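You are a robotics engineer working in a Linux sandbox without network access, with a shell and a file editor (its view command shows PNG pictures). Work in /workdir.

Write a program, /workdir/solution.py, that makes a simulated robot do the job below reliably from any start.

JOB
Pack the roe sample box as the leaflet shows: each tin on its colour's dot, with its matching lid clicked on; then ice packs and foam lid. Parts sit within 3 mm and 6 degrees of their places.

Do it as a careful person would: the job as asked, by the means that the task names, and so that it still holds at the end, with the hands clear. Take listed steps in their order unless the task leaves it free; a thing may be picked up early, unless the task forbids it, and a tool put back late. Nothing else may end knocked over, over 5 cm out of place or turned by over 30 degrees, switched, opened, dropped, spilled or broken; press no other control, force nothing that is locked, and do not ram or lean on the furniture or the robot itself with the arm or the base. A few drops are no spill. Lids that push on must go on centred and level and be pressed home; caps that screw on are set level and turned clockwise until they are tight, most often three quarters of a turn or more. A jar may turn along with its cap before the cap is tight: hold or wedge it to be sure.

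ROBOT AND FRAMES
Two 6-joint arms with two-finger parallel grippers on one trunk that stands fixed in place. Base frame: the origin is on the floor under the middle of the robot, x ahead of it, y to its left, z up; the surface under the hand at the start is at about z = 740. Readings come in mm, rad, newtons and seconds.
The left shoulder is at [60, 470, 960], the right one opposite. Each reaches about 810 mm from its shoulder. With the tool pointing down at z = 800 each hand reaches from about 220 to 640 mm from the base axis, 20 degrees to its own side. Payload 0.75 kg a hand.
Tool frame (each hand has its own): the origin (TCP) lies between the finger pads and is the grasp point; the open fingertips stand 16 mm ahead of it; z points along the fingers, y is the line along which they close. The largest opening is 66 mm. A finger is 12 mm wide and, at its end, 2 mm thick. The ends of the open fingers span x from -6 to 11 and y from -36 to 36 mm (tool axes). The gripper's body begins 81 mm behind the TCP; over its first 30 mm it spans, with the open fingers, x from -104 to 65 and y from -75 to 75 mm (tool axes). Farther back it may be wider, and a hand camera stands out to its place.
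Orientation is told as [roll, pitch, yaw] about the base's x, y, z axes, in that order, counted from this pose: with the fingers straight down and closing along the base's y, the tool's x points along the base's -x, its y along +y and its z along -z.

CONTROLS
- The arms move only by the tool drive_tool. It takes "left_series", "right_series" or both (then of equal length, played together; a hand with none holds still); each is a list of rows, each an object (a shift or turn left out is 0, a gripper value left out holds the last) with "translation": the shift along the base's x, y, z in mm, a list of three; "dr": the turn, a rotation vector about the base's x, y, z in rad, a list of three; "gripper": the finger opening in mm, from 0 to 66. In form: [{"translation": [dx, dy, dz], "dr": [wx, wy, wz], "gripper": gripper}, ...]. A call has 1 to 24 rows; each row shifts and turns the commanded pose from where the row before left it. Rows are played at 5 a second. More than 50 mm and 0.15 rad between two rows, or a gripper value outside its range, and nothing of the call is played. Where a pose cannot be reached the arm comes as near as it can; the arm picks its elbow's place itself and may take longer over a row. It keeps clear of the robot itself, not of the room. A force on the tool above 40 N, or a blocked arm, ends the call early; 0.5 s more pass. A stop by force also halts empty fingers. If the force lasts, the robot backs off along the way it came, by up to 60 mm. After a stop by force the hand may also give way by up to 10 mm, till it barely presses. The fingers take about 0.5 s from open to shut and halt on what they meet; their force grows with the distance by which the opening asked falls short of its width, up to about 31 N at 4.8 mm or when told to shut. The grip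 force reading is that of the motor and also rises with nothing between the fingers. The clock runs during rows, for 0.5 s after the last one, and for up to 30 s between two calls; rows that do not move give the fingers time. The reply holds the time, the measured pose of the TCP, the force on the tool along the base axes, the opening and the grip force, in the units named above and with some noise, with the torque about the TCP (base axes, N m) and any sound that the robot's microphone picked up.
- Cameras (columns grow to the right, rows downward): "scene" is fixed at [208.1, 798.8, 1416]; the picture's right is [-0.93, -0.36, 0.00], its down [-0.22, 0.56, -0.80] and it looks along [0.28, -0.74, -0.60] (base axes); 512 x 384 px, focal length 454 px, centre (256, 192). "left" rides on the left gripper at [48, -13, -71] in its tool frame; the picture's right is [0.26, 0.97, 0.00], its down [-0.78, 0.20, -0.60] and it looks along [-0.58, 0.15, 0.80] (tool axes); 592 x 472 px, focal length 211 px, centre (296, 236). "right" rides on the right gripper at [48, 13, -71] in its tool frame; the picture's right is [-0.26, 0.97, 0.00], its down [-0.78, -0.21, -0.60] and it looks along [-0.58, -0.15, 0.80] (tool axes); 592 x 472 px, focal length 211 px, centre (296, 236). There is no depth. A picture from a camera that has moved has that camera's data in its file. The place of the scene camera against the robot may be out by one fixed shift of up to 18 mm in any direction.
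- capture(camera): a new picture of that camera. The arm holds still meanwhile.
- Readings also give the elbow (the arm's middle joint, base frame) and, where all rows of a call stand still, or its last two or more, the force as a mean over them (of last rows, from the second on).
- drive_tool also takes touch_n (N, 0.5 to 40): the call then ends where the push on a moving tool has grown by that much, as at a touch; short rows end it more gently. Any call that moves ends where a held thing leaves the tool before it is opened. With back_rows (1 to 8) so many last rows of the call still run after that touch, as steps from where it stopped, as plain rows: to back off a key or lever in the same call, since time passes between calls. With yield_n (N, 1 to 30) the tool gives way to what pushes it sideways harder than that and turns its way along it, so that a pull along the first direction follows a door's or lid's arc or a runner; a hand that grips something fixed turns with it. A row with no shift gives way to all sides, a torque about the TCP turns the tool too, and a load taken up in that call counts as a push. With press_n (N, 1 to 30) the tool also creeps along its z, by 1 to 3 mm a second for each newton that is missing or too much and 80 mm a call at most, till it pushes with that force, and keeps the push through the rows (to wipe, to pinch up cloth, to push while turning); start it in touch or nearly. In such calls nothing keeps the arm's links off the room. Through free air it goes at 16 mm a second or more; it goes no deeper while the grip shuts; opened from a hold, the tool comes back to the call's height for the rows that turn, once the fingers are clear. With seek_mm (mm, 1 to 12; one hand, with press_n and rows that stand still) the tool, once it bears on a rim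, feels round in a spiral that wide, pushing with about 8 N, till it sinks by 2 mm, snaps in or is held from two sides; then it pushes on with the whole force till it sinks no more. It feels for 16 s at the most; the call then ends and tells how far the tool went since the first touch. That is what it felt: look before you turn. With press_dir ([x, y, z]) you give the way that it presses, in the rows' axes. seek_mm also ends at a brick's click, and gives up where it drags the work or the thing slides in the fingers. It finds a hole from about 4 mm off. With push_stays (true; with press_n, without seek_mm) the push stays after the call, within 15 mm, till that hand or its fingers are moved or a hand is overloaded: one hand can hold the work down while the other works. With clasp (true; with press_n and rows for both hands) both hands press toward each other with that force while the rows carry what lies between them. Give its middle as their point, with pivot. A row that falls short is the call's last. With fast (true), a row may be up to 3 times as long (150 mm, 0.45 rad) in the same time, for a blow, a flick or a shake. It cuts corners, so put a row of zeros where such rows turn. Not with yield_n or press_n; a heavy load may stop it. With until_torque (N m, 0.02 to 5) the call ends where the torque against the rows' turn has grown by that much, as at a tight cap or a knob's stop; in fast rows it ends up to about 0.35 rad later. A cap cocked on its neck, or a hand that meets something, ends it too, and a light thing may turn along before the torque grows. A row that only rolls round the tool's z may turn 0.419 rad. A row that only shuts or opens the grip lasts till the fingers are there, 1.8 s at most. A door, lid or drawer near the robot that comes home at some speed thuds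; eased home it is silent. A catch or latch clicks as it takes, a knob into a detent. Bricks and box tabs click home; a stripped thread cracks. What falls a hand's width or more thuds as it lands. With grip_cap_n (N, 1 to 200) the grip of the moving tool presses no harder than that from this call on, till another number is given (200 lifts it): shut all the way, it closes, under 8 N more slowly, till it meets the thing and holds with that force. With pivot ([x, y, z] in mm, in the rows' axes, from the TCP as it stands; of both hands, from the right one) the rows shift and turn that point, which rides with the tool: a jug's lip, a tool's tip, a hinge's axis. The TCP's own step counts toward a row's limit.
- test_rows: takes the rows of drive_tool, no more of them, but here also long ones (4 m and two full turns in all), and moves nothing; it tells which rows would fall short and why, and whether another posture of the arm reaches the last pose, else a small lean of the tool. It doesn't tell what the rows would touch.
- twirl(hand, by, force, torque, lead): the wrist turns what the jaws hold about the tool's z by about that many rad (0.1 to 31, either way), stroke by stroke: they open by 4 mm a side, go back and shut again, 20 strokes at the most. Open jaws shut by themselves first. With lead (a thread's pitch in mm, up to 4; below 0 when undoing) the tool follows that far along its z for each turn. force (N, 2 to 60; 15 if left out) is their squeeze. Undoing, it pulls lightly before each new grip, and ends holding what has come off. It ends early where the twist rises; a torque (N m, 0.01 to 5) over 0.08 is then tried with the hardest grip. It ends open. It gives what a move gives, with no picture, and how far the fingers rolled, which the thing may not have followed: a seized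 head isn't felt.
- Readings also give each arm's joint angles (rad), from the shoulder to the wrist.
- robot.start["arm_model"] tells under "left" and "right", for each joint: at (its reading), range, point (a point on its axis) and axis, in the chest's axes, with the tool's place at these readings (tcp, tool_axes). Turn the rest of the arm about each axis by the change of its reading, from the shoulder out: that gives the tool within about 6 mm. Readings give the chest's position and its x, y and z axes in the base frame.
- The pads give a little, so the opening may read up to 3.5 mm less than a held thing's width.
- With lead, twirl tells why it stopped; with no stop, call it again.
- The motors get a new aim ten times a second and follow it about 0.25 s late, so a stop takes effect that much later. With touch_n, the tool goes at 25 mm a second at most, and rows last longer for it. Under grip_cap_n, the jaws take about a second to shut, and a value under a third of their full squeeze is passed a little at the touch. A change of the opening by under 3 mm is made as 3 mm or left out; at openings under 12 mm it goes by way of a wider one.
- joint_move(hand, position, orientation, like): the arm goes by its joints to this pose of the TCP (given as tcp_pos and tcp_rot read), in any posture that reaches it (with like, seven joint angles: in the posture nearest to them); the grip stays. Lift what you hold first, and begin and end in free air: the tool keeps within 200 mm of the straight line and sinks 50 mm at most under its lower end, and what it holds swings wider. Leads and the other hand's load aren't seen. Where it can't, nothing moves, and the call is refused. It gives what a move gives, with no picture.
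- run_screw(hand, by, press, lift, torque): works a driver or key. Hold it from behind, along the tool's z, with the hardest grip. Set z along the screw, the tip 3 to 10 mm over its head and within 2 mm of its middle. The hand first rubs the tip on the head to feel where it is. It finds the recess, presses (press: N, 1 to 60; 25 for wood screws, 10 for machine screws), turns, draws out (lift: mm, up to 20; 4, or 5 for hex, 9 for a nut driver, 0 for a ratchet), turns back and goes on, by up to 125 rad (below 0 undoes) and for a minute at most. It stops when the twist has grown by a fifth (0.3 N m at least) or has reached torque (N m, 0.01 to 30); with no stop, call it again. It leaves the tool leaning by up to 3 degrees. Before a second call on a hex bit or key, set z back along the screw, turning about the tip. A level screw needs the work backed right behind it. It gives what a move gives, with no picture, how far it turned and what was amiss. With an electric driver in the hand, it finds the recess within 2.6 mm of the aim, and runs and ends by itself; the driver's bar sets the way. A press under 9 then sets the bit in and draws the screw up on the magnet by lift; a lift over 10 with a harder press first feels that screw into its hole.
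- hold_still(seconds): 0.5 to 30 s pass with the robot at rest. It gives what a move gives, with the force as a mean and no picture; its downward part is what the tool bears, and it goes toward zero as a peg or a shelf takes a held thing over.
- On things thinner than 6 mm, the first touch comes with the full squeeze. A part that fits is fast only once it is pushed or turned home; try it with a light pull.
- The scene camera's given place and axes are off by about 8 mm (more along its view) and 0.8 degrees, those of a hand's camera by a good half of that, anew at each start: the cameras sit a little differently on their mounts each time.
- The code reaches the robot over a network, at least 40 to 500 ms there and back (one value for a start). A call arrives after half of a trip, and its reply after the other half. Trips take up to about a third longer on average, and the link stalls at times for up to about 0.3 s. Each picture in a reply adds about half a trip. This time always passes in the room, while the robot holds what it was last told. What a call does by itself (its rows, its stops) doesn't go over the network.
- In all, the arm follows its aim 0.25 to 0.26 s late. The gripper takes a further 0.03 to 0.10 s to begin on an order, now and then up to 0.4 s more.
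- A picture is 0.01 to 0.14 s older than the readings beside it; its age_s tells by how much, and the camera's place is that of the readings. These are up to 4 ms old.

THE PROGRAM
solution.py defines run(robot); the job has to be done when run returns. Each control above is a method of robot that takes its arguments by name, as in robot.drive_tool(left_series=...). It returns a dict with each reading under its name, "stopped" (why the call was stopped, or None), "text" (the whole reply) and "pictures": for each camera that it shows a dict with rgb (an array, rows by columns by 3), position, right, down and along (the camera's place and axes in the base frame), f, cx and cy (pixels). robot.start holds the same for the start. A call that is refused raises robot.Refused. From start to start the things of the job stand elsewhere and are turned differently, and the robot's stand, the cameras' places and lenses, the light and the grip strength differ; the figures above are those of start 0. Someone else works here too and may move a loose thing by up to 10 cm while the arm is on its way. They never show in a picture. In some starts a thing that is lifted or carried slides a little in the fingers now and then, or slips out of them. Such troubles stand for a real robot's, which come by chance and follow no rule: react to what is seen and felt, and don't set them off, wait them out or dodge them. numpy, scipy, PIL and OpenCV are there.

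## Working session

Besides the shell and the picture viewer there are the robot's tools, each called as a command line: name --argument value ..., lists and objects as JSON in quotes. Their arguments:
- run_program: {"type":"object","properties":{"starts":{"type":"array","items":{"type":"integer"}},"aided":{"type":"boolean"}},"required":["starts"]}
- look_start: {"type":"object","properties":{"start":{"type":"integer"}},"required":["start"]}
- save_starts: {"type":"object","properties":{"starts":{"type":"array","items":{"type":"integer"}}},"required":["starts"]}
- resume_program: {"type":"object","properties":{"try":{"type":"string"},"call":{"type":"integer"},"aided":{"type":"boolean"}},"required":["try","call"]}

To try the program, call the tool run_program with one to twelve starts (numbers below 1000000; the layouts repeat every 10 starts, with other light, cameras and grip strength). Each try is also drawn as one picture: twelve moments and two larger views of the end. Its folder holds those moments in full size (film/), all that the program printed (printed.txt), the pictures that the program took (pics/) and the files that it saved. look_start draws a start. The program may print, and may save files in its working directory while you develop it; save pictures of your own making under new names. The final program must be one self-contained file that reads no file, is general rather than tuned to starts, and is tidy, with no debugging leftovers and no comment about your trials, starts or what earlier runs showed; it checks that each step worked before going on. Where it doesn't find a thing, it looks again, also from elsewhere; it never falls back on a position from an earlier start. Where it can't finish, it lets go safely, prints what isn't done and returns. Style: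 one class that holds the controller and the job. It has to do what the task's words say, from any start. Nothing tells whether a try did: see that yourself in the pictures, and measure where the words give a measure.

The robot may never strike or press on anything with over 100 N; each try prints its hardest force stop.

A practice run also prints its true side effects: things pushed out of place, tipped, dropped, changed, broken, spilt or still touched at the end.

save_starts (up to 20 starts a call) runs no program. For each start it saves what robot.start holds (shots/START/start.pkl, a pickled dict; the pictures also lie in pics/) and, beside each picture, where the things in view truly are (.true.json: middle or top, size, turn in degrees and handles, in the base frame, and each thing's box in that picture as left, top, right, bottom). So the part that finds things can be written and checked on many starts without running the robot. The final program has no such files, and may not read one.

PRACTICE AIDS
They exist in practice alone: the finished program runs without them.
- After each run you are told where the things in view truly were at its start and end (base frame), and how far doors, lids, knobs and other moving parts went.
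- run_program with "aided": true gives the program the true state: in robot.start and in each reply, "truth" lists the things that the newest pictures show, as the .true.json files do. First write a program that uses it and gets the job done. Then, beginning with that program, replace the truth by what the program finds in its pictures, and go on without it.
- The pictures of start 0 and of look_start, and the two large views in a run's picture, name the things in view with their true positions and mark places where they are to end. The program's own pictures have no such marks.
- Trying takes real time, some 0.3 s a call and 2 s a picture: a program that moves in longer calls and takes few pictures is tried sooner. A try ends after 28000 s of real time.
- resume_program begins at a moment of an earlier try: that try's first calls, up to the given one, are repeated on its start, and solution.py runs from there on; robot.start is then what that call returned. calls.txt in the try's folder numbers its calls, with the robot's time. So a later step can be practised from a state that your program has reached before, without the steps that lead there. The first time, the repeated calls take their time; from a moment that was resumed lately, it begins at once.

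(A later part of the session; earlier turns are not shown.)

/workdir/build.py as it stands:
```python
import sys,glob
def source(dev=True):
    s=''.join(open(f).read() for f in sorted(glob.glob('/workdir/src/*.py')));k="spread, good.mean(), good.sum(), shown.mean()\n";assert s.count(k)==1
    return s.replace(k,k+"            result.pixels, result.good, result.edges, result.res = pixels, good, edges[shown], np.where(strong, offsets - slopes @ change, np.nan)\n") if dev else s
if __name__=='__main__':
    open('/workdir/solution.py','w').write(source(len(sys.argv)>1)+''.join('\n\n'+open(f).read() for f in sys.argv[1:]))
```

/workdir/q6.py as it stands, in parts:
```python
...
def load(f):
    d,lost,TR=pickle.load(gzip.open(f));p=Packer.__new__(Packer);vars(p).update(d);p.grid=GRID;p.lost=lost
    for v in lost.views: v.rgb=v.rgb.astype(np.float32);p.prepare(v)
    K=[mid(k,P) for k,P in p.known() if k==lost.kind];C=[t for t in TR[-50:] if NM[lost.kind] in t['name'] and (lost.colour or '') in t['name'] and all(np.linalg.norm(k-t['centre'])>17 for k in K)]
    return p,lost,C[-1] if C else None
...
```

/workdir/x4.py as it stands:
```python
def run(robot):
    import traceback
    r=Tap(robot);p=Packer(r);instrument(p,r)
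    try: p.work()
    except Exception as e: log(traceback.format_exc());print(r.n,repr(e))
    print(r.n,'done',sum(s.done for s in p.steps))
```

run_program --starts '[2310,4471,5892,7033,8164,9275,10386,11497,12508,13619]'

```text
start 2310: the program ran to its end; ended at 1136 s after 728 calls; force stops 0; side effects: none; picture: runs/050_start2310/film.png
truly, at the start (base frame, mm): orange roe tin middle [610.0, 222.0, 757.0], turned -104.0 degrees; orange roe tin middle [347.0, -46.0, 757.0], turned 19.0 degrees; black roe tin middle [518.0, 229.0, 757.0], turned 9.0 degrees; black roe tin middle [571.0, 125.0, 757.0], turned -61.0 degrees; yellow roe tin middle [627.0, 322.0, 757.0], turned 77.0 degrees; yellow roe tin middle [294.0, 214.0, 757.0], turned -66.0 degrees; small ice pack middle [431.0, 148.0, 760.0], turned -162.0 degrees; small ice pack middle [316.0, -174.0, 760.0], turned -153.0 degrees; foam box lid middle [526.0, -493.0, 762.0], turned -19.0 degrees; orange tin lid middle [480.0, 311.0, 746.0], turned 82.0 degrees; orange tin lid middle [640.0, 421.0, 746.0], turned 80.0 degrees; black tin lid middle [383.0, 262.0, 746.0], turned 75.0 degrees; black tin lid middle [265.0, -90.0, 746.0], turned -14.0 degrees; yellow tin lid middle [307.0, 79.0, 746.0], turned 115.0 degrees; yellow tin lid middle [400.0, 353.0, 746.0], turned -64.0 degrees; foam sample box middle [495.0, -100.0, 771.0], turned -90.0 degrees
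truly, at the end (base frame, mm): orange roe tin middle [532.0, -30.0, 771.0], turned -148.0 degrees; orange roe tin middle [462.0, -30.0, 771.0], turned 19.0 degrees; black roe tin middle [461.0, -100.0, 771.0], turned -36.0 degrees; black roe tin middle [532.0, -100.0, 771.0], turned -95.0 degrees; yellow roe tin middle [532.0, -171.0, 771.0], turned 173.0 degrees; small ice pack middle [496.0, 22.0, 774.0], turned -180.0 degrees; foam box lid middle [497.0, -101.0, 817.0], turned 90.0 degrees; orange tin lid middle [532.0, -30.0, 784.0], turned 172.0 degrees; orange tin lid middle [462.0, -30.0, 784.0], turned 86.0 degrees; black tin lid middle [532.0, -100.0, 784.0], turned 78.0 degrees; black tin lid middle [461.0, -100.0, 784.0], turned 1.0 degrees; yellow tin lid middle [532.0, -171.0, 784.0], turned 87.0 degrees

start 4471: the program ran to its end; ended at 967 s after 706 calls; force stops 0; side effects: none; picture: runs/050_start4471/film.png
truly, at the start (base frame, mm): orange roe tin middle [572.0, 336.0, 757.0], turned 36.0 degrees; orange roe tin middle [504.0, 60.0, 757.0], turned 20.0 degrees; black roe tin middle [404.0, 102.0, 757.0], turned 63.0 degrees; black roe tin middle [649.0, 134.0, 757.0], turned 110.0 degrees; yellow roe tin middle [462.0, 242.0, 757.0], turned 40.0 degrees; yellow roe tin middle [296.0, -46.0, 757.0], turned -145.0 degrees; small ice pack middle [323.0, -147.0, 760.0], turned -169.0 degrees; small ice pack middle [317.0, -228.0, 760.0], turned -26.0 degrees; foam box lid middle [447.0, -585.0, 762.0], turned 19.0 degrees; orange tin lid middle [274.0, 302.0, 746.0], turned 173.0 degrees; orange tin lid middle [727.0, 253.0, 746.0], turned -35.0 degrees; black tin lid middle [312.0, 210.0, 746.0], turned 11.0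 degrees; black tin lid middle [301.0, 88.0, 746.0], turned -60.0 degrees; yellow tin lid middle [477.0, 371.0, 746.0], turned 169.0 degrees; yellow tin lid middle [546.0, 170.0, 746.0], turned 146.0 degrees; foam sample box middle [495.0, -150.0, 771.0], turned -90.0 degrees
truly, at the end (base frame, mm): yellow roe tin middle [532.0, -218.0, 771.0], turned -25.0 degrees; small ice pack middle [496.0, -269.0, 774.0], turned 180.0 degrees; small ice pack middle [496.0, -26.0, 774.0], turned -180.0 degrees; foam box lid middle [496.0, -149.0, 817.0], turned 90.0 degrees; orange tin lid middle [462.0, -77.0, 785.0], turned -92.0 degrees; orange tin lid middle [532.0, -78.0, 785.0], turned -64.0 degrees; black tin lid middle [462.0, -148.0, 784.0], turned 73.0 degrees; yellow tin lid middle [532.0, -217.0, 785.0], turned 89.0 degrees; yellow tin lid middle [462.0, -218.0, 784.0], turned 83.0 degrees; foam sample box middle [497.0, -148.0, 771.0], turned -90.0 degrees

start 5892: the program ran to its end; ended at 1510 s after 873 calls; force stops 1, the hardest at 40 N; side effects: none; picture: runs/050_start5892/film.png
truly, at the start (base frame, mm): orange roe tin middle [620.0, 255.0, 757.0], turned -94.0 degrees; orange roe tin middle [541.0, 172.0, 757.0], turned -134.0 degrees; black roe tin middle [466.0, 371.0, 757.0], turned -11.0 degrees; black roe tin middle [698.0, 242.0, 757.0], turned 52.0 degrees; yellow roe tin middle [534.0, 282.0, 757.0], turned 138.0 degrees; yellow roe tin middle [447.0, 177.0, 757.0], turned 24.0 degrees; small ice pack middle [308.0, -111.0, 760.0], turned -74.0 degrees; small ice pack middle [401.0, -167.0, 760.0], turned 112.0 degrees; foam box lid middle [482.0, -496.0, 762.0], turned -146.0 degrees; orange tin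 lid middle [364.0, 310.0, 746.0], turned -122.0 degrees; orange tin lid middle [383.0, 23.0, 746.0], turned -105.0 degrees; black tin lid middle [639.0, 405.0, 746.0], turned -14.0 degrees; black tin lid middle [330.0, 143.0, 746.0], turned 87.0 degrees; yellow tin lid middle [447.0, 465.0, 746.0], turned -172.0 degrees; yellow tin lid middle [448.0, 265.0, 746.0], turned -86.0 degrees; foam sample box middle [545.0, -50.0, 771.0], turned -90.0 degrees
truly, at the end (base frame, mm): orange roe tin middle [508.0, 20.0, 771.0], turned -106.0 degrees; orange roe tin middle [578.0, 20.0, 771.0], turned -174.0 degrees; black roe tin middle [508.0, -50.0, 771.0], turned 23.0 degrees; black roe tin middle [579.0, -50.0, 771.0], turned 20.0 degrees; yellow roe tin middle [578.0, -120.0, 771.0], turned -65.0 degrees; small ice pack middle [543.0, 72.0, 774.0], turned 180.0 degrees; foam box lid middle [544.0, -50.0, 817.0], turned 90.0 degrees; orange tin lid middle [578.0, 20.0, 784.0], turned 148.0 degrees; orange tin lid middle [508.0, 20.0, 784.0], turned -75.0 degrees; black tin lid middle [508.0, -50.0, 784.0], turned -17.0 degrees; black tin lid middle [579.0, -50.0, 784.0], turned 56.0 degrees; yellow tin lid middle [578.0, -120.0, 784.0], turned 70.0 degrees

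start 7033: the program ran to its end; ended at 916 s after 623 calls; force stops 0; side effects: none; picture: runs/050_start7033/film.png
truly, at the start (base frame, mm): orange roe tin middle [567.0, 361.0, 757.0], turned -89.0 degrees; orange roe tin middle [643.0, 422.0, 757.0], turned -177.0 degrees; black roe tin middle [495.0, 331.0, 757.0], turned 146.0 degrees; black roe tin middle [731.0, 272.0, 757.0], turned -8.0 degrees; yellow roe tin middle [564.0, 471.0, 757.0], turned 108.0 degrees; yellow roe tin middle [301.0, 168.0, 757.0], turned -118.0 degrees; small ice pack middle [275.0, -104.0, 760.0], turned 105.0 degrees; small ice pack middle [623.0, 6.0, 760.0], turned -85.0 degrees; foam box lid middle [459.0, -408.0, 762.0], turned -131.0 degrees; orange tin lid middle [310.0, 293.0, 746.0], turned 178.0 degrees; orange tin lid middle [329.0, 63.0, 746.0], turned 107.0 degrees; black tin lid middle [350.0, 421.0, 746.0], turned -12.0 degrees; black tin lid middle [400.0, 239.0, 746.0], turned -98.0 degrees; yellow tin lid middle [488.0, 207.0, 746.0], turned 84.0 degrees; yellow tin lid middle [403.0, 339.0, 746.0], turned -21.0 degrees; foam sample box middle [495.0, 0.0, 771.0], turned -90.0 degrees
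truly, at the end (base frame, mm): orange roe tin middle [458.0, 70.0, 771.0], turned -103.0 degrees; orange roe tin middle [528.0, 70.0, 771.0], turned 142.0 degrees; black roe tin middle [458.0, 0.0, 771.0], turned 132.0 degrees; black roe tin middle [528.0, 0.0, 771.0], turned -39.0 degrees; yellow roe tin middle [528.0, -70.0, 771.0], turned -163.0 degrees; small ice pack middle [493.0, 122.0, 774.0], turned 0.0 degrees; foam box lid middle [492.0, 0.0, 817.0], turned 90.0 degrees; orange tin lid middle [528.0, 70.0, 784.0], turned -121.0 degrees; orange tin lid middle [458.0, 70.0, 784.0], turned 123.0 degrees; black tin lid middle [528.0, 0.0, 784.0], turned -132.0 degrees; black tin lid middle [458.0, 0.0, 784.0], turned -55.0 degrees; yellow tin lid middle [528.0, -70.0, 784.0], turned 128.0 degrees

start 8164: the program ran to its end; ended at 909 s after 667 calls; force stops 0; side effects: none; picture: runs/050_start8164/film.png
truly, at the start (base frame, mm): orange roe tin middle [379.0, 84.0, 757.0], turned -77.0 degrees; orange roe tin middle [514.0, -76.0, 757.0], turned -81.0 degrees; black roe tin middle [590.0, 115.0, 757.0], turned -47.0 degrees; black roe tin middle [647.0, -255.0, 757.0], turned -20.0 degrees; yellow roe tin middle [281.0, 15.0, 757.0], turned 66.0 degrees; yellow roe tin middle [512.0, 206.0, 757.0], turned -132.0 degrees; small ice pack middle [337.0, -241.0, 760.0], turned -93.0 degrees; small ice pack middle [324.0, -401.0, 760.0], turned 39.0 degrees; foam box lid middle [386.0, -681.0, 762.0], turned -80.0 degrees; orange tin lid middle [360.0, 231.0, 746.0], turned 153.0 degrees; orange tin lid middle [276.0, -226.0, 746.0], turned -164.0 degrees; black tin lid middle [575.0, 18.0, 746.0], turned 25.0 degrees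; black tin lid middle [291.0, -112.0, 746.0], turned 61.0 degrees; yellow tin lid middle [243.0, 112.0, 746.0], turned -52.0 degrees; yellow tin lid middle [383.0, -19.0, 746.0], turned 120.0 degrees; foam sample box middle [495.0, -300.0, 771.0], turned -90.0 degrees
truly, at the end (base frame, mm): orange roe tin middle [531.0, -230.0, 771.0], turned -107.0 degrees; black roe tin middle [531.0, -300.0, 771.0], turned -19.0 degrees; small ice pack middle [496.0, -177.0, 774.0], turned -180.0 degrees; foam box lid middle [497.0, -300.0, 817.0], turned 90.0 degrees; orange tin lid middle [531.0, -230.0, 784.0], turned 79.0 degrees; orange tin lid middle [461.0, -230.0, 784.0], turned -149.0 degrees; black tin lid middle [531.0, -300.0, 784.0], turned -48.0 degrees; black tin lid middle [461.0, -299.0, 784.0], turned 31.0 degrees; yellow tin lid middle [461.0, -369.0, 784.0], turned 174.0 degrees; yellow tin lid middle [531.0, -370.0, 784.0], turned 75.0 degrees; foam sample box middle [497.0, -299.0, 771.0], turned -90.0 degrees

start 9275: the program ran to its end; ended at 1422 s after 825 calls; force stops 0; side effects: none; picture: runs/050_start9275/film.png
truly, at the start (base frame, mm): orange roe tin middle [554.0, 190.0, 757.0], turned -128.0 degrees; orange roe tin middle [552.0, 105.0, 757.0], turned 6.0 degrees; black roe tin middle [715.0, 213.0, 757.0], turned 118.0 degrees; black roe tin middle [633.0, 109.0, 757.0], turned -57.0 degrees; yellow roe tin middle [638.0, 297.0, 757.0], turned -99.0 degrees; yellow roe tin middle [552.0, 305.0, 757.0], turned -24.0 degrees; small ice pack middle [318.0, -94.0, 760.0], turned -83.0 degrees; small ice pack middle [397.0, -161.0, 760.0], turned 93.0 degrees; foam box lid middle [510.0, -538.0,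 762.0], turned 159.0 degrees; orange tin lid middle [338.0, 179.0, 746.0], turned 107.0 degrees; orange tin lid middle [458.0, 73.0, 746.0], turned -51.0 degrees; black tin lid middle [446.0, 325.0, 746.0], turned 176.0 degrees; black tin lid middle [333.0, 31.0, 746.0], turned -32.0 degrees; yellow tin lid middle [355.0, 309.0, 746.0], turned -107.0 degrees; yellow tin lid middle [443.0, 161.0, 746.0], turned -14.0 degrees; foam sample box middle [545.0, -150.0, 771.0], turned -90.0 degrees
truly, at the end (base frame, mm): orange roe tin middle [581.0, -80.0, 771.0], turned -46.0 degrees; black roe tin middle [582.0, -150.0, 771.0], turned 87.0 degrees; yellow roe tin middle [581.0, -220.0, 771.0], turned -56.0 degrees; small ice pack middle [546.0, -272.0, 774.0], turned 180.0 degrees; small ice pack middle [545.0, -28.0, 774.0], turned -1.0 degrees; foam box lid middle [547.0, -150.0, 817.0], turned -90.0 degrees; orange tin lid middle [581.0, -80.0, 784.0], turned 79.0 degrees; orange tin lid middle [510.0, -80.0, 784.0], turned 38.0 degrees; black tin lid middle [582.0, -150.0, 784.0], turned 148.0 degrees; black tin lid middle [511.0, -150.0, 784.0], turned -76.0 degrees; yellow tin lid middle [581.0, -220.0, 784.0], turned -122.0 degrees; yellow tin lid middle [511.0, -220.0, 784.0], turned -71.0 degrees; foam sample box middle [546.0, -149.0, 771.0], turned -90.0 degrees

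start 10386: the program ran to its end; ended at 961 s after 713 calls; force stops 0; side effects: none; picture: runs/050_start10386/film.png
truly, at the start (base frame, mm): orange roe tin middle [352.0, 313.0, 757.0], turned 54.0 degrees; orange roe tin middle [463.0, 479.0, 757.0], turned -164.0 degrees; black roe tin middle [505.0, 383.0, 757.0], turned -14.0 degrees; black roe tin middle [645.0, 216.0, 757.0], turned -13.0 degrees; yellow roe tin middle [616.0, 328.0, 757.0], turned 94.0 degrees; yellow roe tin middle [551.0, 197.0, 757.0], turned -143.0 degrees; small ice pack middle [376.0, -35.0, 760.0], turned 170.0 degrees; small ice pack middle [378.0, -161.0, 760.0], turned -107.0 degrees; foam box lid middle [536.0, -350.0, 762.0], turned 5.0 degrees; orange tin lid middle [397.0, 50.0, 746.0], turned 47.0 degrees; orange tin lid middle [388.0, 156.0, 746.0], turned 31.0 degrees; black tin lid middle [591.0, 418.0, 746.0], turned -34.0 degrees; black tin lid middle [481.0, 295.0, 746.0], turned 150.0 degrees; yellow tin lid middle [343.0, 467.0, 746.0], turned 43.0 degrees; yellow tin lid middle [746.0, 256.0, 746.0], turned -66.0 degrees; foam sample box middle [545.0, -50.0, 771.0], turned -90.0 degrees
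truly, at the end (base frame, mm): orange roe tin middle [578.0, 22.0, 771.0], turned -35.0 degrees; orange roe tin middle [509.0, 21.0, 771.0], turned 134.0 degrees; black roe tin middle [579.0, -48.0, 771.0], turned -139.0 degrees; black roe tin middle [510.0, -48.0, 771.0], turned -66.0 degrees; yellow roe tin middle [580.0, -118.0, 771.0], turned 155.0 degrees; small ice pack middle [543.0, 74.0, 774.0], turned -179.0 degrees; foam box lid middle [545.0, -49.0, 817.0], turned 91.0 degrees; orange tin lid middle [509.0, 21.0, 785.0], turned 61.0 degrees; orange tin lid middle [578.0, 22.0, 784.0], turned 121.0 degrees; black tin lid middle [510.0, -48.0, 784.0], turned -93.0 degrees; black tin lid middle [579.0, -48.0, 784.0], turned 39.0 degrees; yellow tin lid middle [580.0, -118.0, 784.0], turned 159.0 degrees

start 11497: the program ran to its end; ended at 1032 s after 745 calls; force stops 0; side effects: none; picture: runs/050_start11497/film.png
truly, at the start (base frame, mm): orange roe tin middle [537.0, 337.0, 757.0], turned -99.0 degrees; orange roe tin middle [578.0, 252.0, 757.0], turned 177.0 degrees; black roe tin middle [504.0, 166.0, 757.0], turned -141.0 degrees; black roe tin middle [678.0, 144.0, 757.0], turned -114.0 degrees; yellow roe tin middle [638.0, 327.0, 757.0], turned -164.0 degrees; yellow roe tin middle [424.0, 468.0, 757.0], turned -125.0 degrees; small ice pack middle [319.0, 120.0, 760.0], turned 176.0 degrees; small ice pack middle [320.0, -68.0, 760.0], turned 79.0 degrees; foam box lid middle [449.0, -442.0, 762.0], turned 123.0 degrees; orange tin lid middle [375.0, 260.0, 746.0], turned 103.0 degrees; orange tin lid middle [425.0, 181.0, 746.0], turned -9.0 degrees; black tin lid middle [457.0, 338.0, 746.0], turned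 -83.0 degrees; black tin lid middle [287.0, 196.0, 746.0], turned -51.0 degrees; yellow tin lid middle [303.0, 374.0, 746.0], turned -180.0 degrees; yellow tin lid middle [575.0, 423.0, 746.0], turned 135.0 degrees; foam sample box middle [495.0, -50.0, 771.0], turned -90.0 degrees
truly, at the end (base frame, mm): orange roe tin middle [531.0, 22.0, 771.0], turned -161.0 degrees; black roe tin middle [531.0, -49.0, 771.0], turned -110.0 degrees; black roe tin middle [461.0, -50.0, 771.0], turned -177.0 degrees; small ice pack middle [497.0, 72.0, 774.0], turned -180.0 degrees; foam box lid middle [495.0, -50.0, 817.0], turned 90.0 degrees; orange tin lid middle [531.0, 22.0, 784.0], turned 164.0 degrees; orange tin lid middle [461.0, 21.0, 784.0], turned 36.0 degrees; black tin lid middle [531.0, -49.0, 784.0], turned -32.0 degrees; black tin lid middle [461.0, -50.0, 784.0], turned 69.0 degrees

start 12508: the program ran to its end; ended at 1123 s after 735 calls; force stops 0; side effects: none; picture: runs/050_start12508/film.png
truly, at the start (base frame, mm): orange roe tin middle [649.0, 222.0, 757.0], turned 165.0 degrees; orange roe tin middle [421.0, 380.0, 757.0], turned -79.0 degrees; black roe tin middle [771.0, 311.0, 757.0], turned 139.0 degrees; black roe tin middle [516.0, 198.0, 757.0], turned -163.0 degrees; yellow roe tin middle [676.0, 299.0, 757.0], turned 73.0 degrees; yellow roe tin middle [373.0, 301.0, 757.0], turned -89.0 degrees; small ice pack middle [274.0, -95.0, 760.0], turned 88.0 degrees; small ice pack middle [367.0, -79.0, 760.0], turned 93.0 degrees; foam box lid middle [526.0, -467.0, 762.0], turned -84.0 degrees; orange tin lid middle [343.0, 142.0, 746.0], turned 123.0 degrees; orange tin lid middle [511.0, 116.0,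 746.0], turned -59.0 degrees; black tin lid middle [295.0, 397.0, 746.0], turned 80.0 degrees; black tin lid middle [291.0, 31.0, 746.0], turned 47.0 degrees; yellow tin lid middle [294.0, 226.0, 746.0], turned -83.0 degrees; yellow tin lid middle [560.0, 276.0, 746.0], turned 179.0 degrees; foam sample box middle [495.0, -100.0, 771.0], turned -90.0 degrees
truly, at the end (base frame, mm): orange roe tin middle [528.0, -28.0, 771.0], turned 121.0 degrees; orange roe tin middle [459.0, -27.0, 771.0], turned -143.0 degrees; black roe tin middle [459.0, -99.0, 771.0], turned -68.0 degrees; black roe tin middle [529.0, -99.0, 771.0], turned -105.0 degrees; yellow roe tin middle [459.0, -168.0, 771.0], turned 44.0 degrees; yellow roe tin middle [530.0, -168.0, 771.0], turned 124.0 degrees; small ice pack middle [494.0, 24.0, 774.0], turned 180.0 degrees; foam box lid middle [494.0, -98.0, 817.0], turned -90.0 degrees; orange tin lid middle [528.0, -28.0, 784.0], turned 108.0 degrees; orange tin lid middle [459.0, -27.0, 784.0], turned -15.0 degrees; black tin lid middle [529.0, -99.0, 784.0], turned 78.0 degrees; black tin lid middle [459.0, -99.0, 784.0], turned 20.0 degrees; yellow tin lid middle [530.0, -168.0, 784.0], turned -93.0 degrees; yellow tin lid middle [460.0, -168.0, 785.0], turned 89.0 degrees

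start 13619: the program ran to its end; ended at 1350 s after 781 calls; force stops 0; side effects: none; picture: runs/050_start13619/film.png
truly, at the start (base frame, mm): orange roe tin middle [435.0, 111.0, 757.0], turned -158.0 degrees; orange roe tin middle [637.0, 232.0, 757.0], turned -116.0 degrees; black roe tin middle [699.0, 350.0, 757.0], turned -59.0 degrees; black roe tin middle [603.0, 98.0, 757.0], turned 178.0 degrees; yellow roe tin middle [423.0, 319.0, 757.0], turned 157.0 degrees; yellow roe tin middle [675.0, 75.0, 757.0], turned -161.0 degrees; small ice pack middle [361.0, -97.0, 760.0], turned -166.0 degrees; small ice pack middle [365.0, -285.0, 760.0], turned -159.0 degrees; foam box lid middle [527.0, -529.0, 762.0], turned 162.0 degrees; orange tin lid middle [354.0, 3.0, 746.0], turned -60.0 degrees; orange tin lid middle [361.0, 200.0, 746.0], turned 10.0 degrees; black tin lid middle [457.0, 230.0, 746.0], turned -132.0 degrees; black tin lid middle [341.0, 84.0, 746.0], turned -5.0 degrees; yellow tin lid middle [338.0, 348.0, 746.0], turned -58.0 degrees; yellow tin lid middle [521.0, 85.0, 746.0], turned 0.0 degrees; foam sample box middle [545.0, -150.0, 771.0], turned -90.0 degrees
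truly, at the end (base frame, mm): black roe tin middle [582.0, -148.0, 771.0], turned 133.0 degrees; yellow roe tin middle [512.0, -218.0, 771.0], turned 54.0 degrees; yellow roe tin middle [581.0, -218.0, 771.0], turned 51.0 degrees; small ice pack middle [546.0, -26.0, 774.0], turned -180.0 degrees; small ice pack middle [546.0, -271.0, 774.0], turned 180.0 degrees; foam box lid middle [546.0, -148.0, 817.0], turned -90.0 degrees; orange tin lid middle [511.0, -78.0, 784.0], turned -105.0 degrees; black tin lid middle [511.0, -148.0, 784.0], turned 171.0 degrees; black tin lid middle [582.0, -148.0, 784.0], turned -33.0 degrees; yellow tin lid middle [512.0, -218.0, 784.0], turned -176.0 degrees; yellow tin lid middle [581.0, -218.0, 784.0], turned -20.0 degrees
```

```bash
cd /workdir; ls runs/050_start5892 runs/050_start5892/film | head -40; ls runs/050_start5892/pics | wc -l; ls runs/050_start5892/pics | tail -30 | tr '\n' ' '; wc -c runs/050_*/printed.txt; head -5 runs/050_start5892/calls.txt | cut -c1-200; grep -n -i "force\|stop" runs/050_start5892/calls.txt | head -10 | cut -c1-250
```

```text
runs/050_start5892:
calls.txt
film
film.png
pics
printed.txt
solution.py

runs/050_start5892/film:
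00_0s.png
01_40s.png
02_93s.png
03_140s.png
04_227s.png
05_371s.png
06_514s.png
07_788s.png
08_923s.png
09_1083s.png
10_1333s.png
11_1510s.png
470
881_left.json 881_left.png 885_left.json 885_left.png 888_left.json 888_left.png 891_left.json 891_left.png 895_right.json 895_right.png 898_right.json 898_right.png 902_right.json 902_right.png 904_right.json 904_right.png 907_right.json 907_right.png 915_right.json 915_right.png 917_right.json 917_right.png 921_right.json 921_right.png 925_right.json 925_right.png 928_right.json 928_right.png 931_right.json 931_right.png 0 runs/050_start10386/printed.txt
0 runs/050_start11497/printed.txt
0 runs/050_start12508/printed.txt
0 runs/050_start13619/printed.txt
0 runs/050_start2310/printed.txt
0 runs/050_start4471/printed.txt
0 runs/050_start5892/printed.txt
0 runs/050_start7033/printed.txt
0 runs/050_start8164/printed.txt
0 runs/050_start9275/printed.txt
0 total
1 4.8 s drive_tool
2 10.5 s drive_tool
3 10.8 s capture
4 13.2 s drive_tool
5 13.6 s capture
```

```bash
cd /workdir && cat > /tmp/mo.py <<'E'
import sys,glob,os,cv2,numpy as np,json
run=sys.argv[1];tiles=[]
for d in sorted(glob.glob('/workdir/runs/%s_*'%run),key=lambda s:int(s.split('start')[1])):
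    P=sorted(glob.glob(d+'/pics/*.png'),key=lambda s:int(os.path.basename(s).split('_')[0]))
    best=None
    for f in P[-22:]:
        im=cv2.imread(f).astype(int);b,g,r=im[...,0],im[...,1],im[...,2]
        blue=((b>1.27*g)&(b>1.5*r)&(b>60)).astype(np.uint8)
        n,lab,st,c=cv2.connectedComponentsWithStats(blue);a=sorted(st[1:,4])[::-1]+[0,0]
        warm=((r>1.6*b)&(r>120)).sum()
        s=min(a[1],600)*np.sqrt(warm)
        if best is None or s>best[0]: best=(s,f)
    im=cv2.imread(best[1]);cv2.putText(im,d.split('start')[1]+' '+os.path.basename(best[1]),(5,22),0,0.8,(255,255,255),2)
    tiles.append(cv2.resize(im[:400],None,fx=0.75,fy=0.75,interpolation=cv2.INTER_AREA))
while len(tiles)%3: tiles.append(0*tiles[0])
cv2.imwrite('/workdir/v/a.png',np.vstack([np.hstack(tiles[k:k+3]) for k in range(0,len(tiles),3)]))
E
python3 /tmp/mo.py 050 && echo ok
```

```text
ok
```

View /workdir/v/a.png

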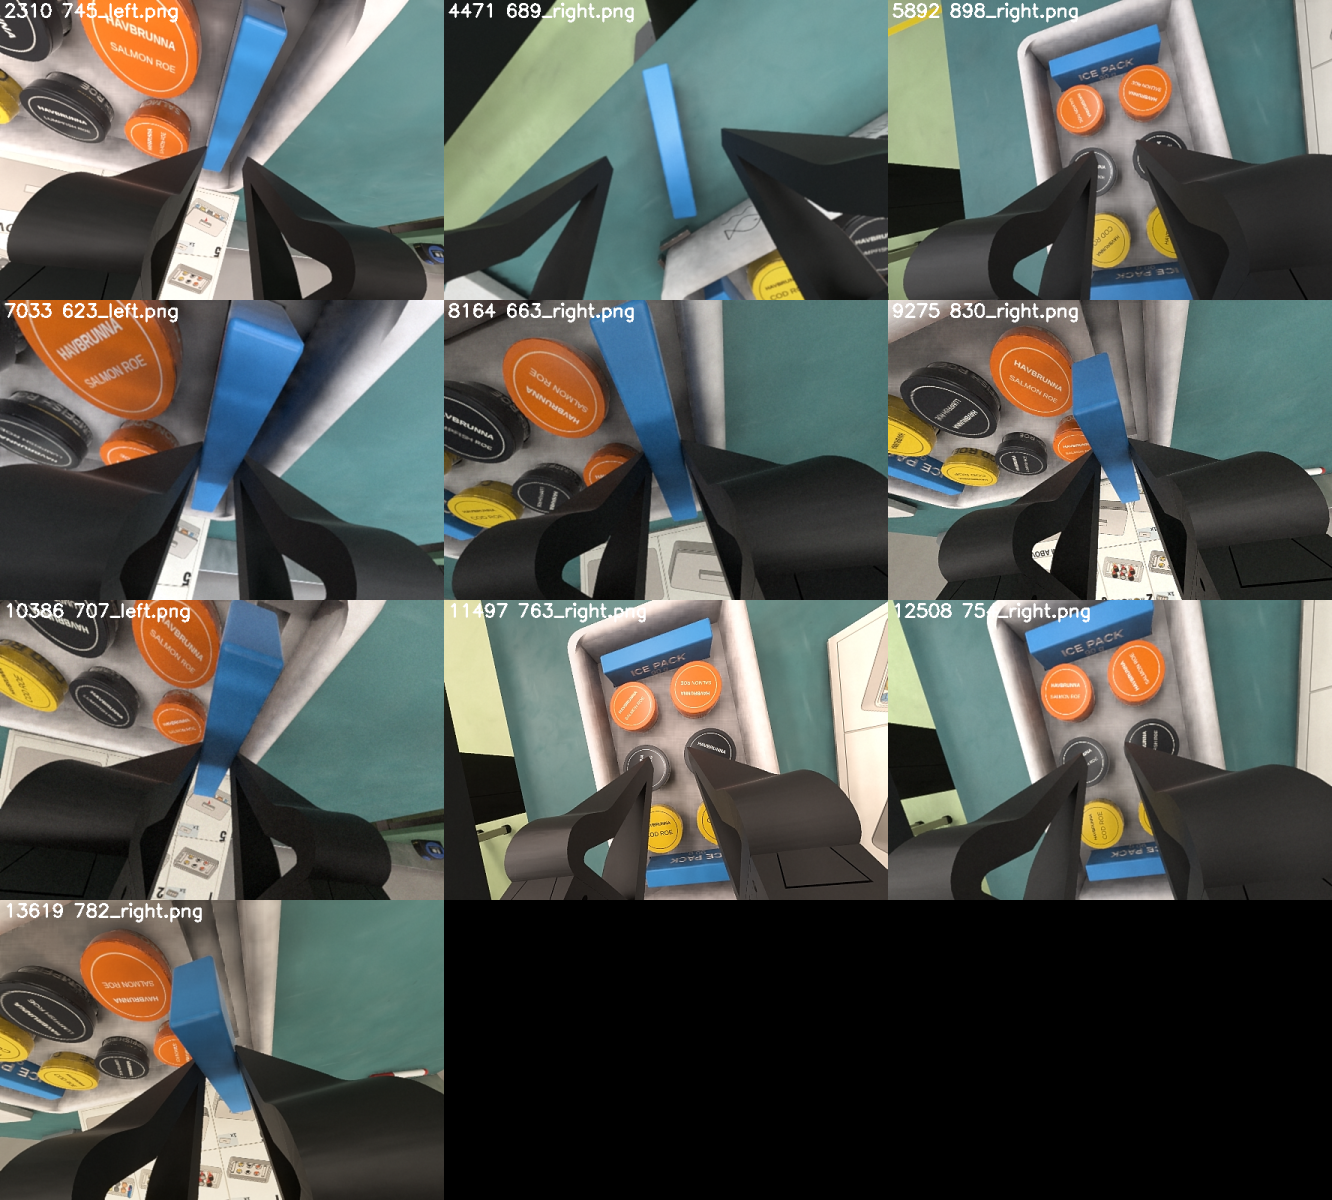

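View /workdir/runs/050_start5892/film.png

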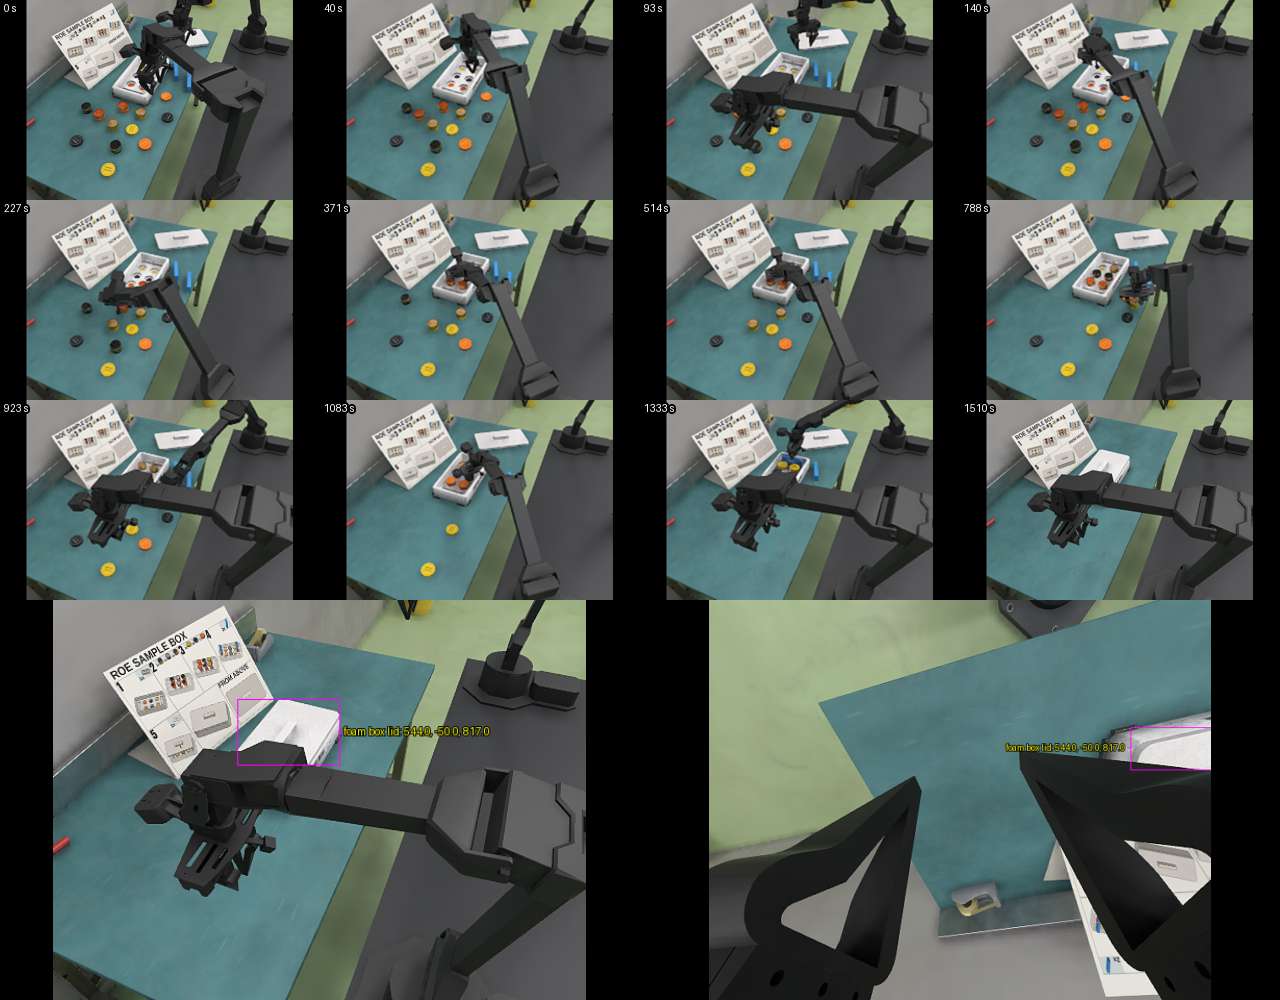

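```bash
cd /workdir && cat > /tmp/mo.py <<'E'
import sys,glob,os,cv2,numpy as np,json
run=sys.argv[1];tiles=[]
for d in sorted(glob.glob('/workdir/runs/%s_*'%run),key=lambda s:int(s.split('start')[1])):
    P=sorted(glob.glob(d+'/pics/*.png'),key=lambda s:int(os.path.basename(s).split('_')[0]))
    best=None
    for f in P[-30:]:
        im=cv2.imread(f).astype(int);b,g,r=im[...,0],im[...,1],im[...,2]
        J=json.load(open(f[:-4]+'.json'));z=J['position'][2] if 'position' in J else J['pos'][2]
        blue=((b>1.27*g)&(b>1.5*r)&(b>50)).astype(np.uint8)
        n,lab,st,c=cv2.connectedComponentsWithStats(blue);a=sorted(st[1:,4])[::-1]+[0,0]
        warm=((r>1.6*b)&(r>120)).sum()
        s=(a[1]>150)*(warm>4000)*(z+P.index(f))
        if best is None or s>best[0]: best=(s,f)
    im=cv2.imread(best[1]);cv2.putText(im,d.split('start')[1]+' '+os.path.basename(best[1]),(105,22),0,0.8,(0,0,255),2)
    tiles.append(cv2.resize(im[:472,100:500],None,fx=0.75,fy=0.75,interpolation=cv2.INTER_AREA))
while len(tiles)%4: tiles.append(0*tiles[0])
cv2.imwrite('/workdir/v/a.png',np.vstack([np.hstack(tiles[k:k+4]) for k in range(0,len(tiles),4)]))
E
python3 /tmp/mo.py 050 && echo ok; awk '$2>300 && $2<760' runs/050_start5892/calls.txt | awk '{printf "%s%s@%d ", $1, substr($4,1,1), $2}' | fold -w 200; cat runs/050_start5892/pics/898_right.json | head -30 | tr -d '\n ' 
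```

```text
ok
157d@300 158d@301 159d@302 160d@305 161c@305 162d@309 163d@310 164c@310 165d@313 166c@313 167d@317 168c@317 169d@319 170c@320 171d@325 172d@326 173c@327 174d@329 175c@330 176d@332 177c@332 178d@334 17
9d@335 180d@336 181d@338 182d@344 183d@345 184d@347 185c@347 186d@349 187c@349 188d@351 189d@352 190d@353 191c@354 192d@355 193d@356 194d@357 195c@357 196d@359 197d@360 198d@371 199d@372 200d@373 201d
@374 202d@376 203d@378 204c@378 205d@382 206c@382 207d@384 208c@384 209d@387 210c@387 211d@388 212d@389 213d@391 214c@391 215d@395 216d@399 217d@400 218c@401 219d@404 220d@405 221d@406 222d@408 223d@4
09 224d@410 225d@412 226d@418 227d@420 228d@424 229d@425 230c@426 231d@428 232c@428 233d@430 234c@431 235d@432 236d@434 237d@435 238d@436 239d@440 240d@441 241c@441 242d@444 243c@444 244d@446 245c@446
 246d@448 247d@449 248d@450 249c@450 250d@452 251d@453 252d@454 253c@454 254d@456 255d@457 256d@459 257d@461 258c@461 259d@467 260d@472 261d@473 262c@473 263d@475 264c@476 265d@478 266c@478 267d@480 2
68d@481 269d@483 270d@487 271d@488 272c@489 273d@491 274c@491 275d@492 276d@494 277d@496 278c@496 279d@497 280d@498 281d@500 282c@500 283d@502 284d@503 285d@512 286d@513 287d@514 288d@515 289d@517 290
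d@519 291c@519 292d@523 293c@524 294d@526 295c@527 296d@528 297d@529 298d@530 299c@531 300d@536 301d@537 302c@538 303d@541 304d@542 305d@544 306d@545 307d@546 308d@547 309d@549 310d@554 311d@560 312d@
561 313d@563 314c@564 315d@566 316c@566 317d@568 318c@569 319d@570 320d@572 321d@574 322d@576 323d@578 324d@584 325d@585 326d@590 327c@591 328d@594 329c@595 330d@597 331c@597 332d@601 333c@601 334d@61
3 335d@619 336d@620 337d@622 338c@622 339d@624 340c@625 341d@627 342c@627 343d@629 344d@630 345d@632 346d@636 347d@638 348c@638 349d@640 350c@641 351d@642 352d@643 353d@644 354c@645 355d@646 356d@647 
357d@648 358c@648 359d@650 360d@651 361d@662 362d@663 363d@665 364d@667 365c@668 366d@673 367d@676 368d@678 369c@678 370d@680 371c@680 372d@682 373c@683 374d@684 375d@686 376d@687 377d@689 378d@694 37
9d@696 380c@696 381d@700 382d@701 383d@702 384d@703 385d@704 386d@706 387d@708 388d@714 389d@719 390d@722 391c@722 392d@724 393c@725 394d@727 395c@727 396d@729 397d@730 398d@731 399d@732 400d@734 401d
@738 402d@740 403c@740 404d@742 405c@742 406d@744 407d@745 408d@746 409c@747 410d@748 411d@749 412d@750 413c@750 414d@752 415d@753 416d@755 417d@757 418c@757 {"position":[554.8,-71.2,951.0],"right":[0.9747,-0.1598,-0.1562],"down":[-0.1681,-0.9849,-0.041],"along":[-0.1473,0.0661,-0.9869],"f":210.6,"cx":296.0,"cy":236.0,"age_s":0.026}
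```

View /workdir/v/a.png

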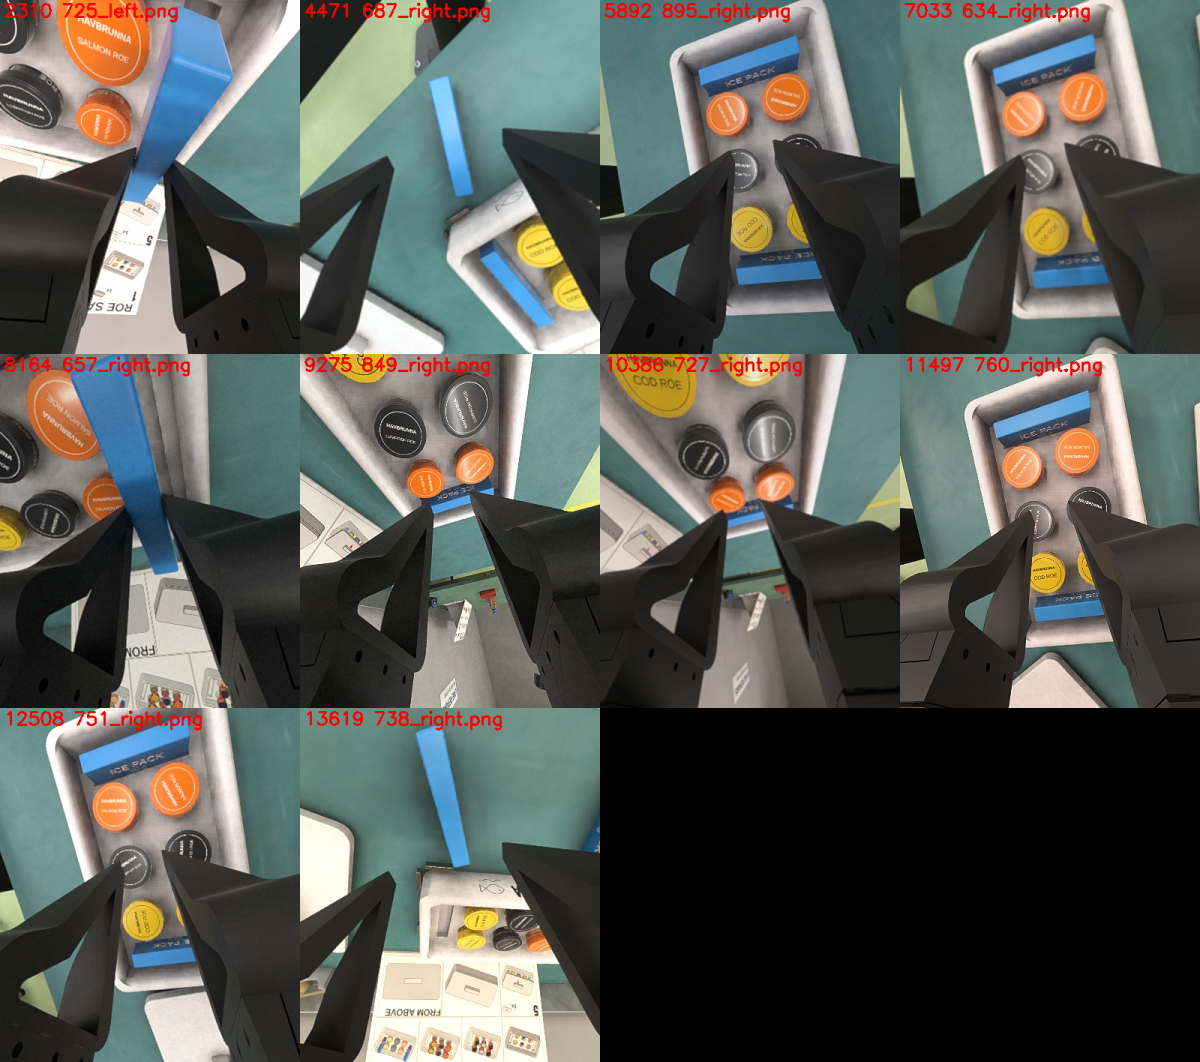

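```bash
cd /workdir && python3 build.py dev.py x4.py && echo built
```

```text
built
```

run_program --starts '[5892,92]' --aided true

```text
start 5892: the program ran to its end; ended at 1347 s after 793 calls; force stops 0; side effects: none; picture: runs/051_start5892/film.png
truly, at the start (base frame, mm): orange roe tin middle [620.0, 255.0, 757.0], turned -94.0 degrees; orange roe tin middle [541.0, 172.0, 757.0], turned -134.0 degrees; black roe tin middle [466.0, 371.0, 757.0], turned -11.0 degrees; black roe tin middle [698.0, 242.0, 757.0], turned 52.0 degrees; yellow roe tin middle [534.0, 282.0, 757.0], turned 138.0 degrees; yellow roe tin middle [447.0, 177.0, 757.0], turned 24.0 degrees; small ice pack middle [308.0, -111.0, 760.0], turned -74.0 degrees; small ice pack middle [401.0, -167.0, 760.0], turned 112.0 degrees; foam box lid middle [482.0, -496.0, 762.0], turned -146.0 degrees; orange tin lid middle [364.0, 310.0, 746.0], turned -122.0 degrees; orange tin lid middle [383.0, 23.0, 746.0], turned -105.0 degrees; black tin lid middle [639.0, 405.0, 746.0], turned -14.0 degrees; black tin lid middle [330.0, 143.0, 746.0], turned 87.0 degrees; yellow tin lid middle [447.0, 465.0, 746.0], turned -172.0 degrees; yellow tin lid middle [448.0, 265.0, 746.0], turned -86.0 degrees; foam sample box middle [545.0, -50.0, 771.0], turned -90.0 degrees
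truly, at the end (base frame, mm): orange roe tin middle [510.0, 21.0, 771.0], turned -110.0 degrees; orange roe tin middle [580.0, 21.0, 771.0], turned -88.0 degrees; black roe tin middle [510.0, -49.0, 771.0], turned -145.0 degrees; black roe tin middle [581.0, -49.0, 771.0], turned 3.0 degrees; yellow roe tin middle [580.0, -119.0, 771.0], turned -66.0 degrees; small ice pack middle [544.0, 73.0, 774.0], turned -180.0 degrees; foam box lid middle [545.0, -49.0, 817.0], turned 90.0 degrees; orange tin lid middle [580.0, 21.0, 784.0], turned 149.0 degrees; orange tin lid middle [510.0, 20.0, 785.0], turned -75.0 degrees; black tin lid middle [511.0, -49.0, 785.0], turned -18.0 degrees; black tin lid middle [581.0, -49.0, 784.0], turned 57.0 degrees; yellow tin lid middle [580.0, -119.0, 784.0], turned 108.0 degrees
793 done 15

start 92: the program ran to its end; ended at 1089 s after 749 calls; force stops 0; side effects: none; picture: runs/051_start92/film.png
truly, at the start (base frame, mm): orange roe tin middle [620.0, 255.0, 757.0], turned -94.0 degrees; orange roe tin middle [541.0, 172.0, 757.0], turned -134.0 degrees; black roe tin middle [466.0, 371.0, 757.0], turned -11.0 degrees; black roe tin middle [698.0, 242.0, 757.0], turned 52.0 degrees; yellow roe tin middle [534.0, 282.0, 757.0], turned 138.0 degrees; yellow roe tin middle [447.0, 177.0, 757.0], turned 24.0 degrees; small ice pack middle [308.0, -111.0, 760.0], turned -74.0 degrees; small ice pack middle [401.0, -167.0, 760.0], turned 112.0 degrees; foam box lid middle [482.0, -496.0, 762.0], turned -146.0 degrees; orange tin lid middle [364.0, 310.0, 746.0], turned -122.0 degrees; orange tin lid middle [383.0, 23.0, 746.0], turned -105.0 degrees; black tin lid middle [639.0, 405.0, 746.0],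 turned -14.0 degrees; black tin lid middle [330.0, 143.0, 746.0], turned 87.0 degrees; yellow tin lid middle [447.0, 465.0, 746.0], turned -172.0 degrees; yellow tin lid middle [448.0, 265.0, 746.0], turned -86.0 degrees; foam sample box middle [545.0, -50.0, 771.0], turned -90.0 degrees
truly, at the end (base frame, mm): orange roe tin middle [511.0, 23.0, 771.0], turned -108.0 degrees; orange roe tin middle [581.0, 22.0, 771.0], turned -102.0 degrees; black roe tin middle [510.0, -48.0, 771.0], turned -101.0 degrees; black roe tin middle [580.0, -48.0, 771.0], turned 7.0 degrees; yellow roe tin middle [581.0, -119.0, 771.0], turned 47.0 degrees; small ice pack middle [545.0, 74.0, 774.0], turned -180.0 degrees; foam box lid middle [547.0, -49.0, 817.0], turned 90.0 degrees; orange tin lid middle [581.0, 22.0, 784.0], turned 147.0 degrees; orange tin lid middle [511.0, 23.0, 784.0], turned -77.0 degrees; black tin lid middle [510.0, -48.0, 784.0], turned -29.0 degrees; black tin lid middle [580.0, -48.0, 784.0], turned 72.0 degrees; yellow tin lid middle [581.0, -118.0, 785.0], turned 145.0 degrees
749 done 15
```

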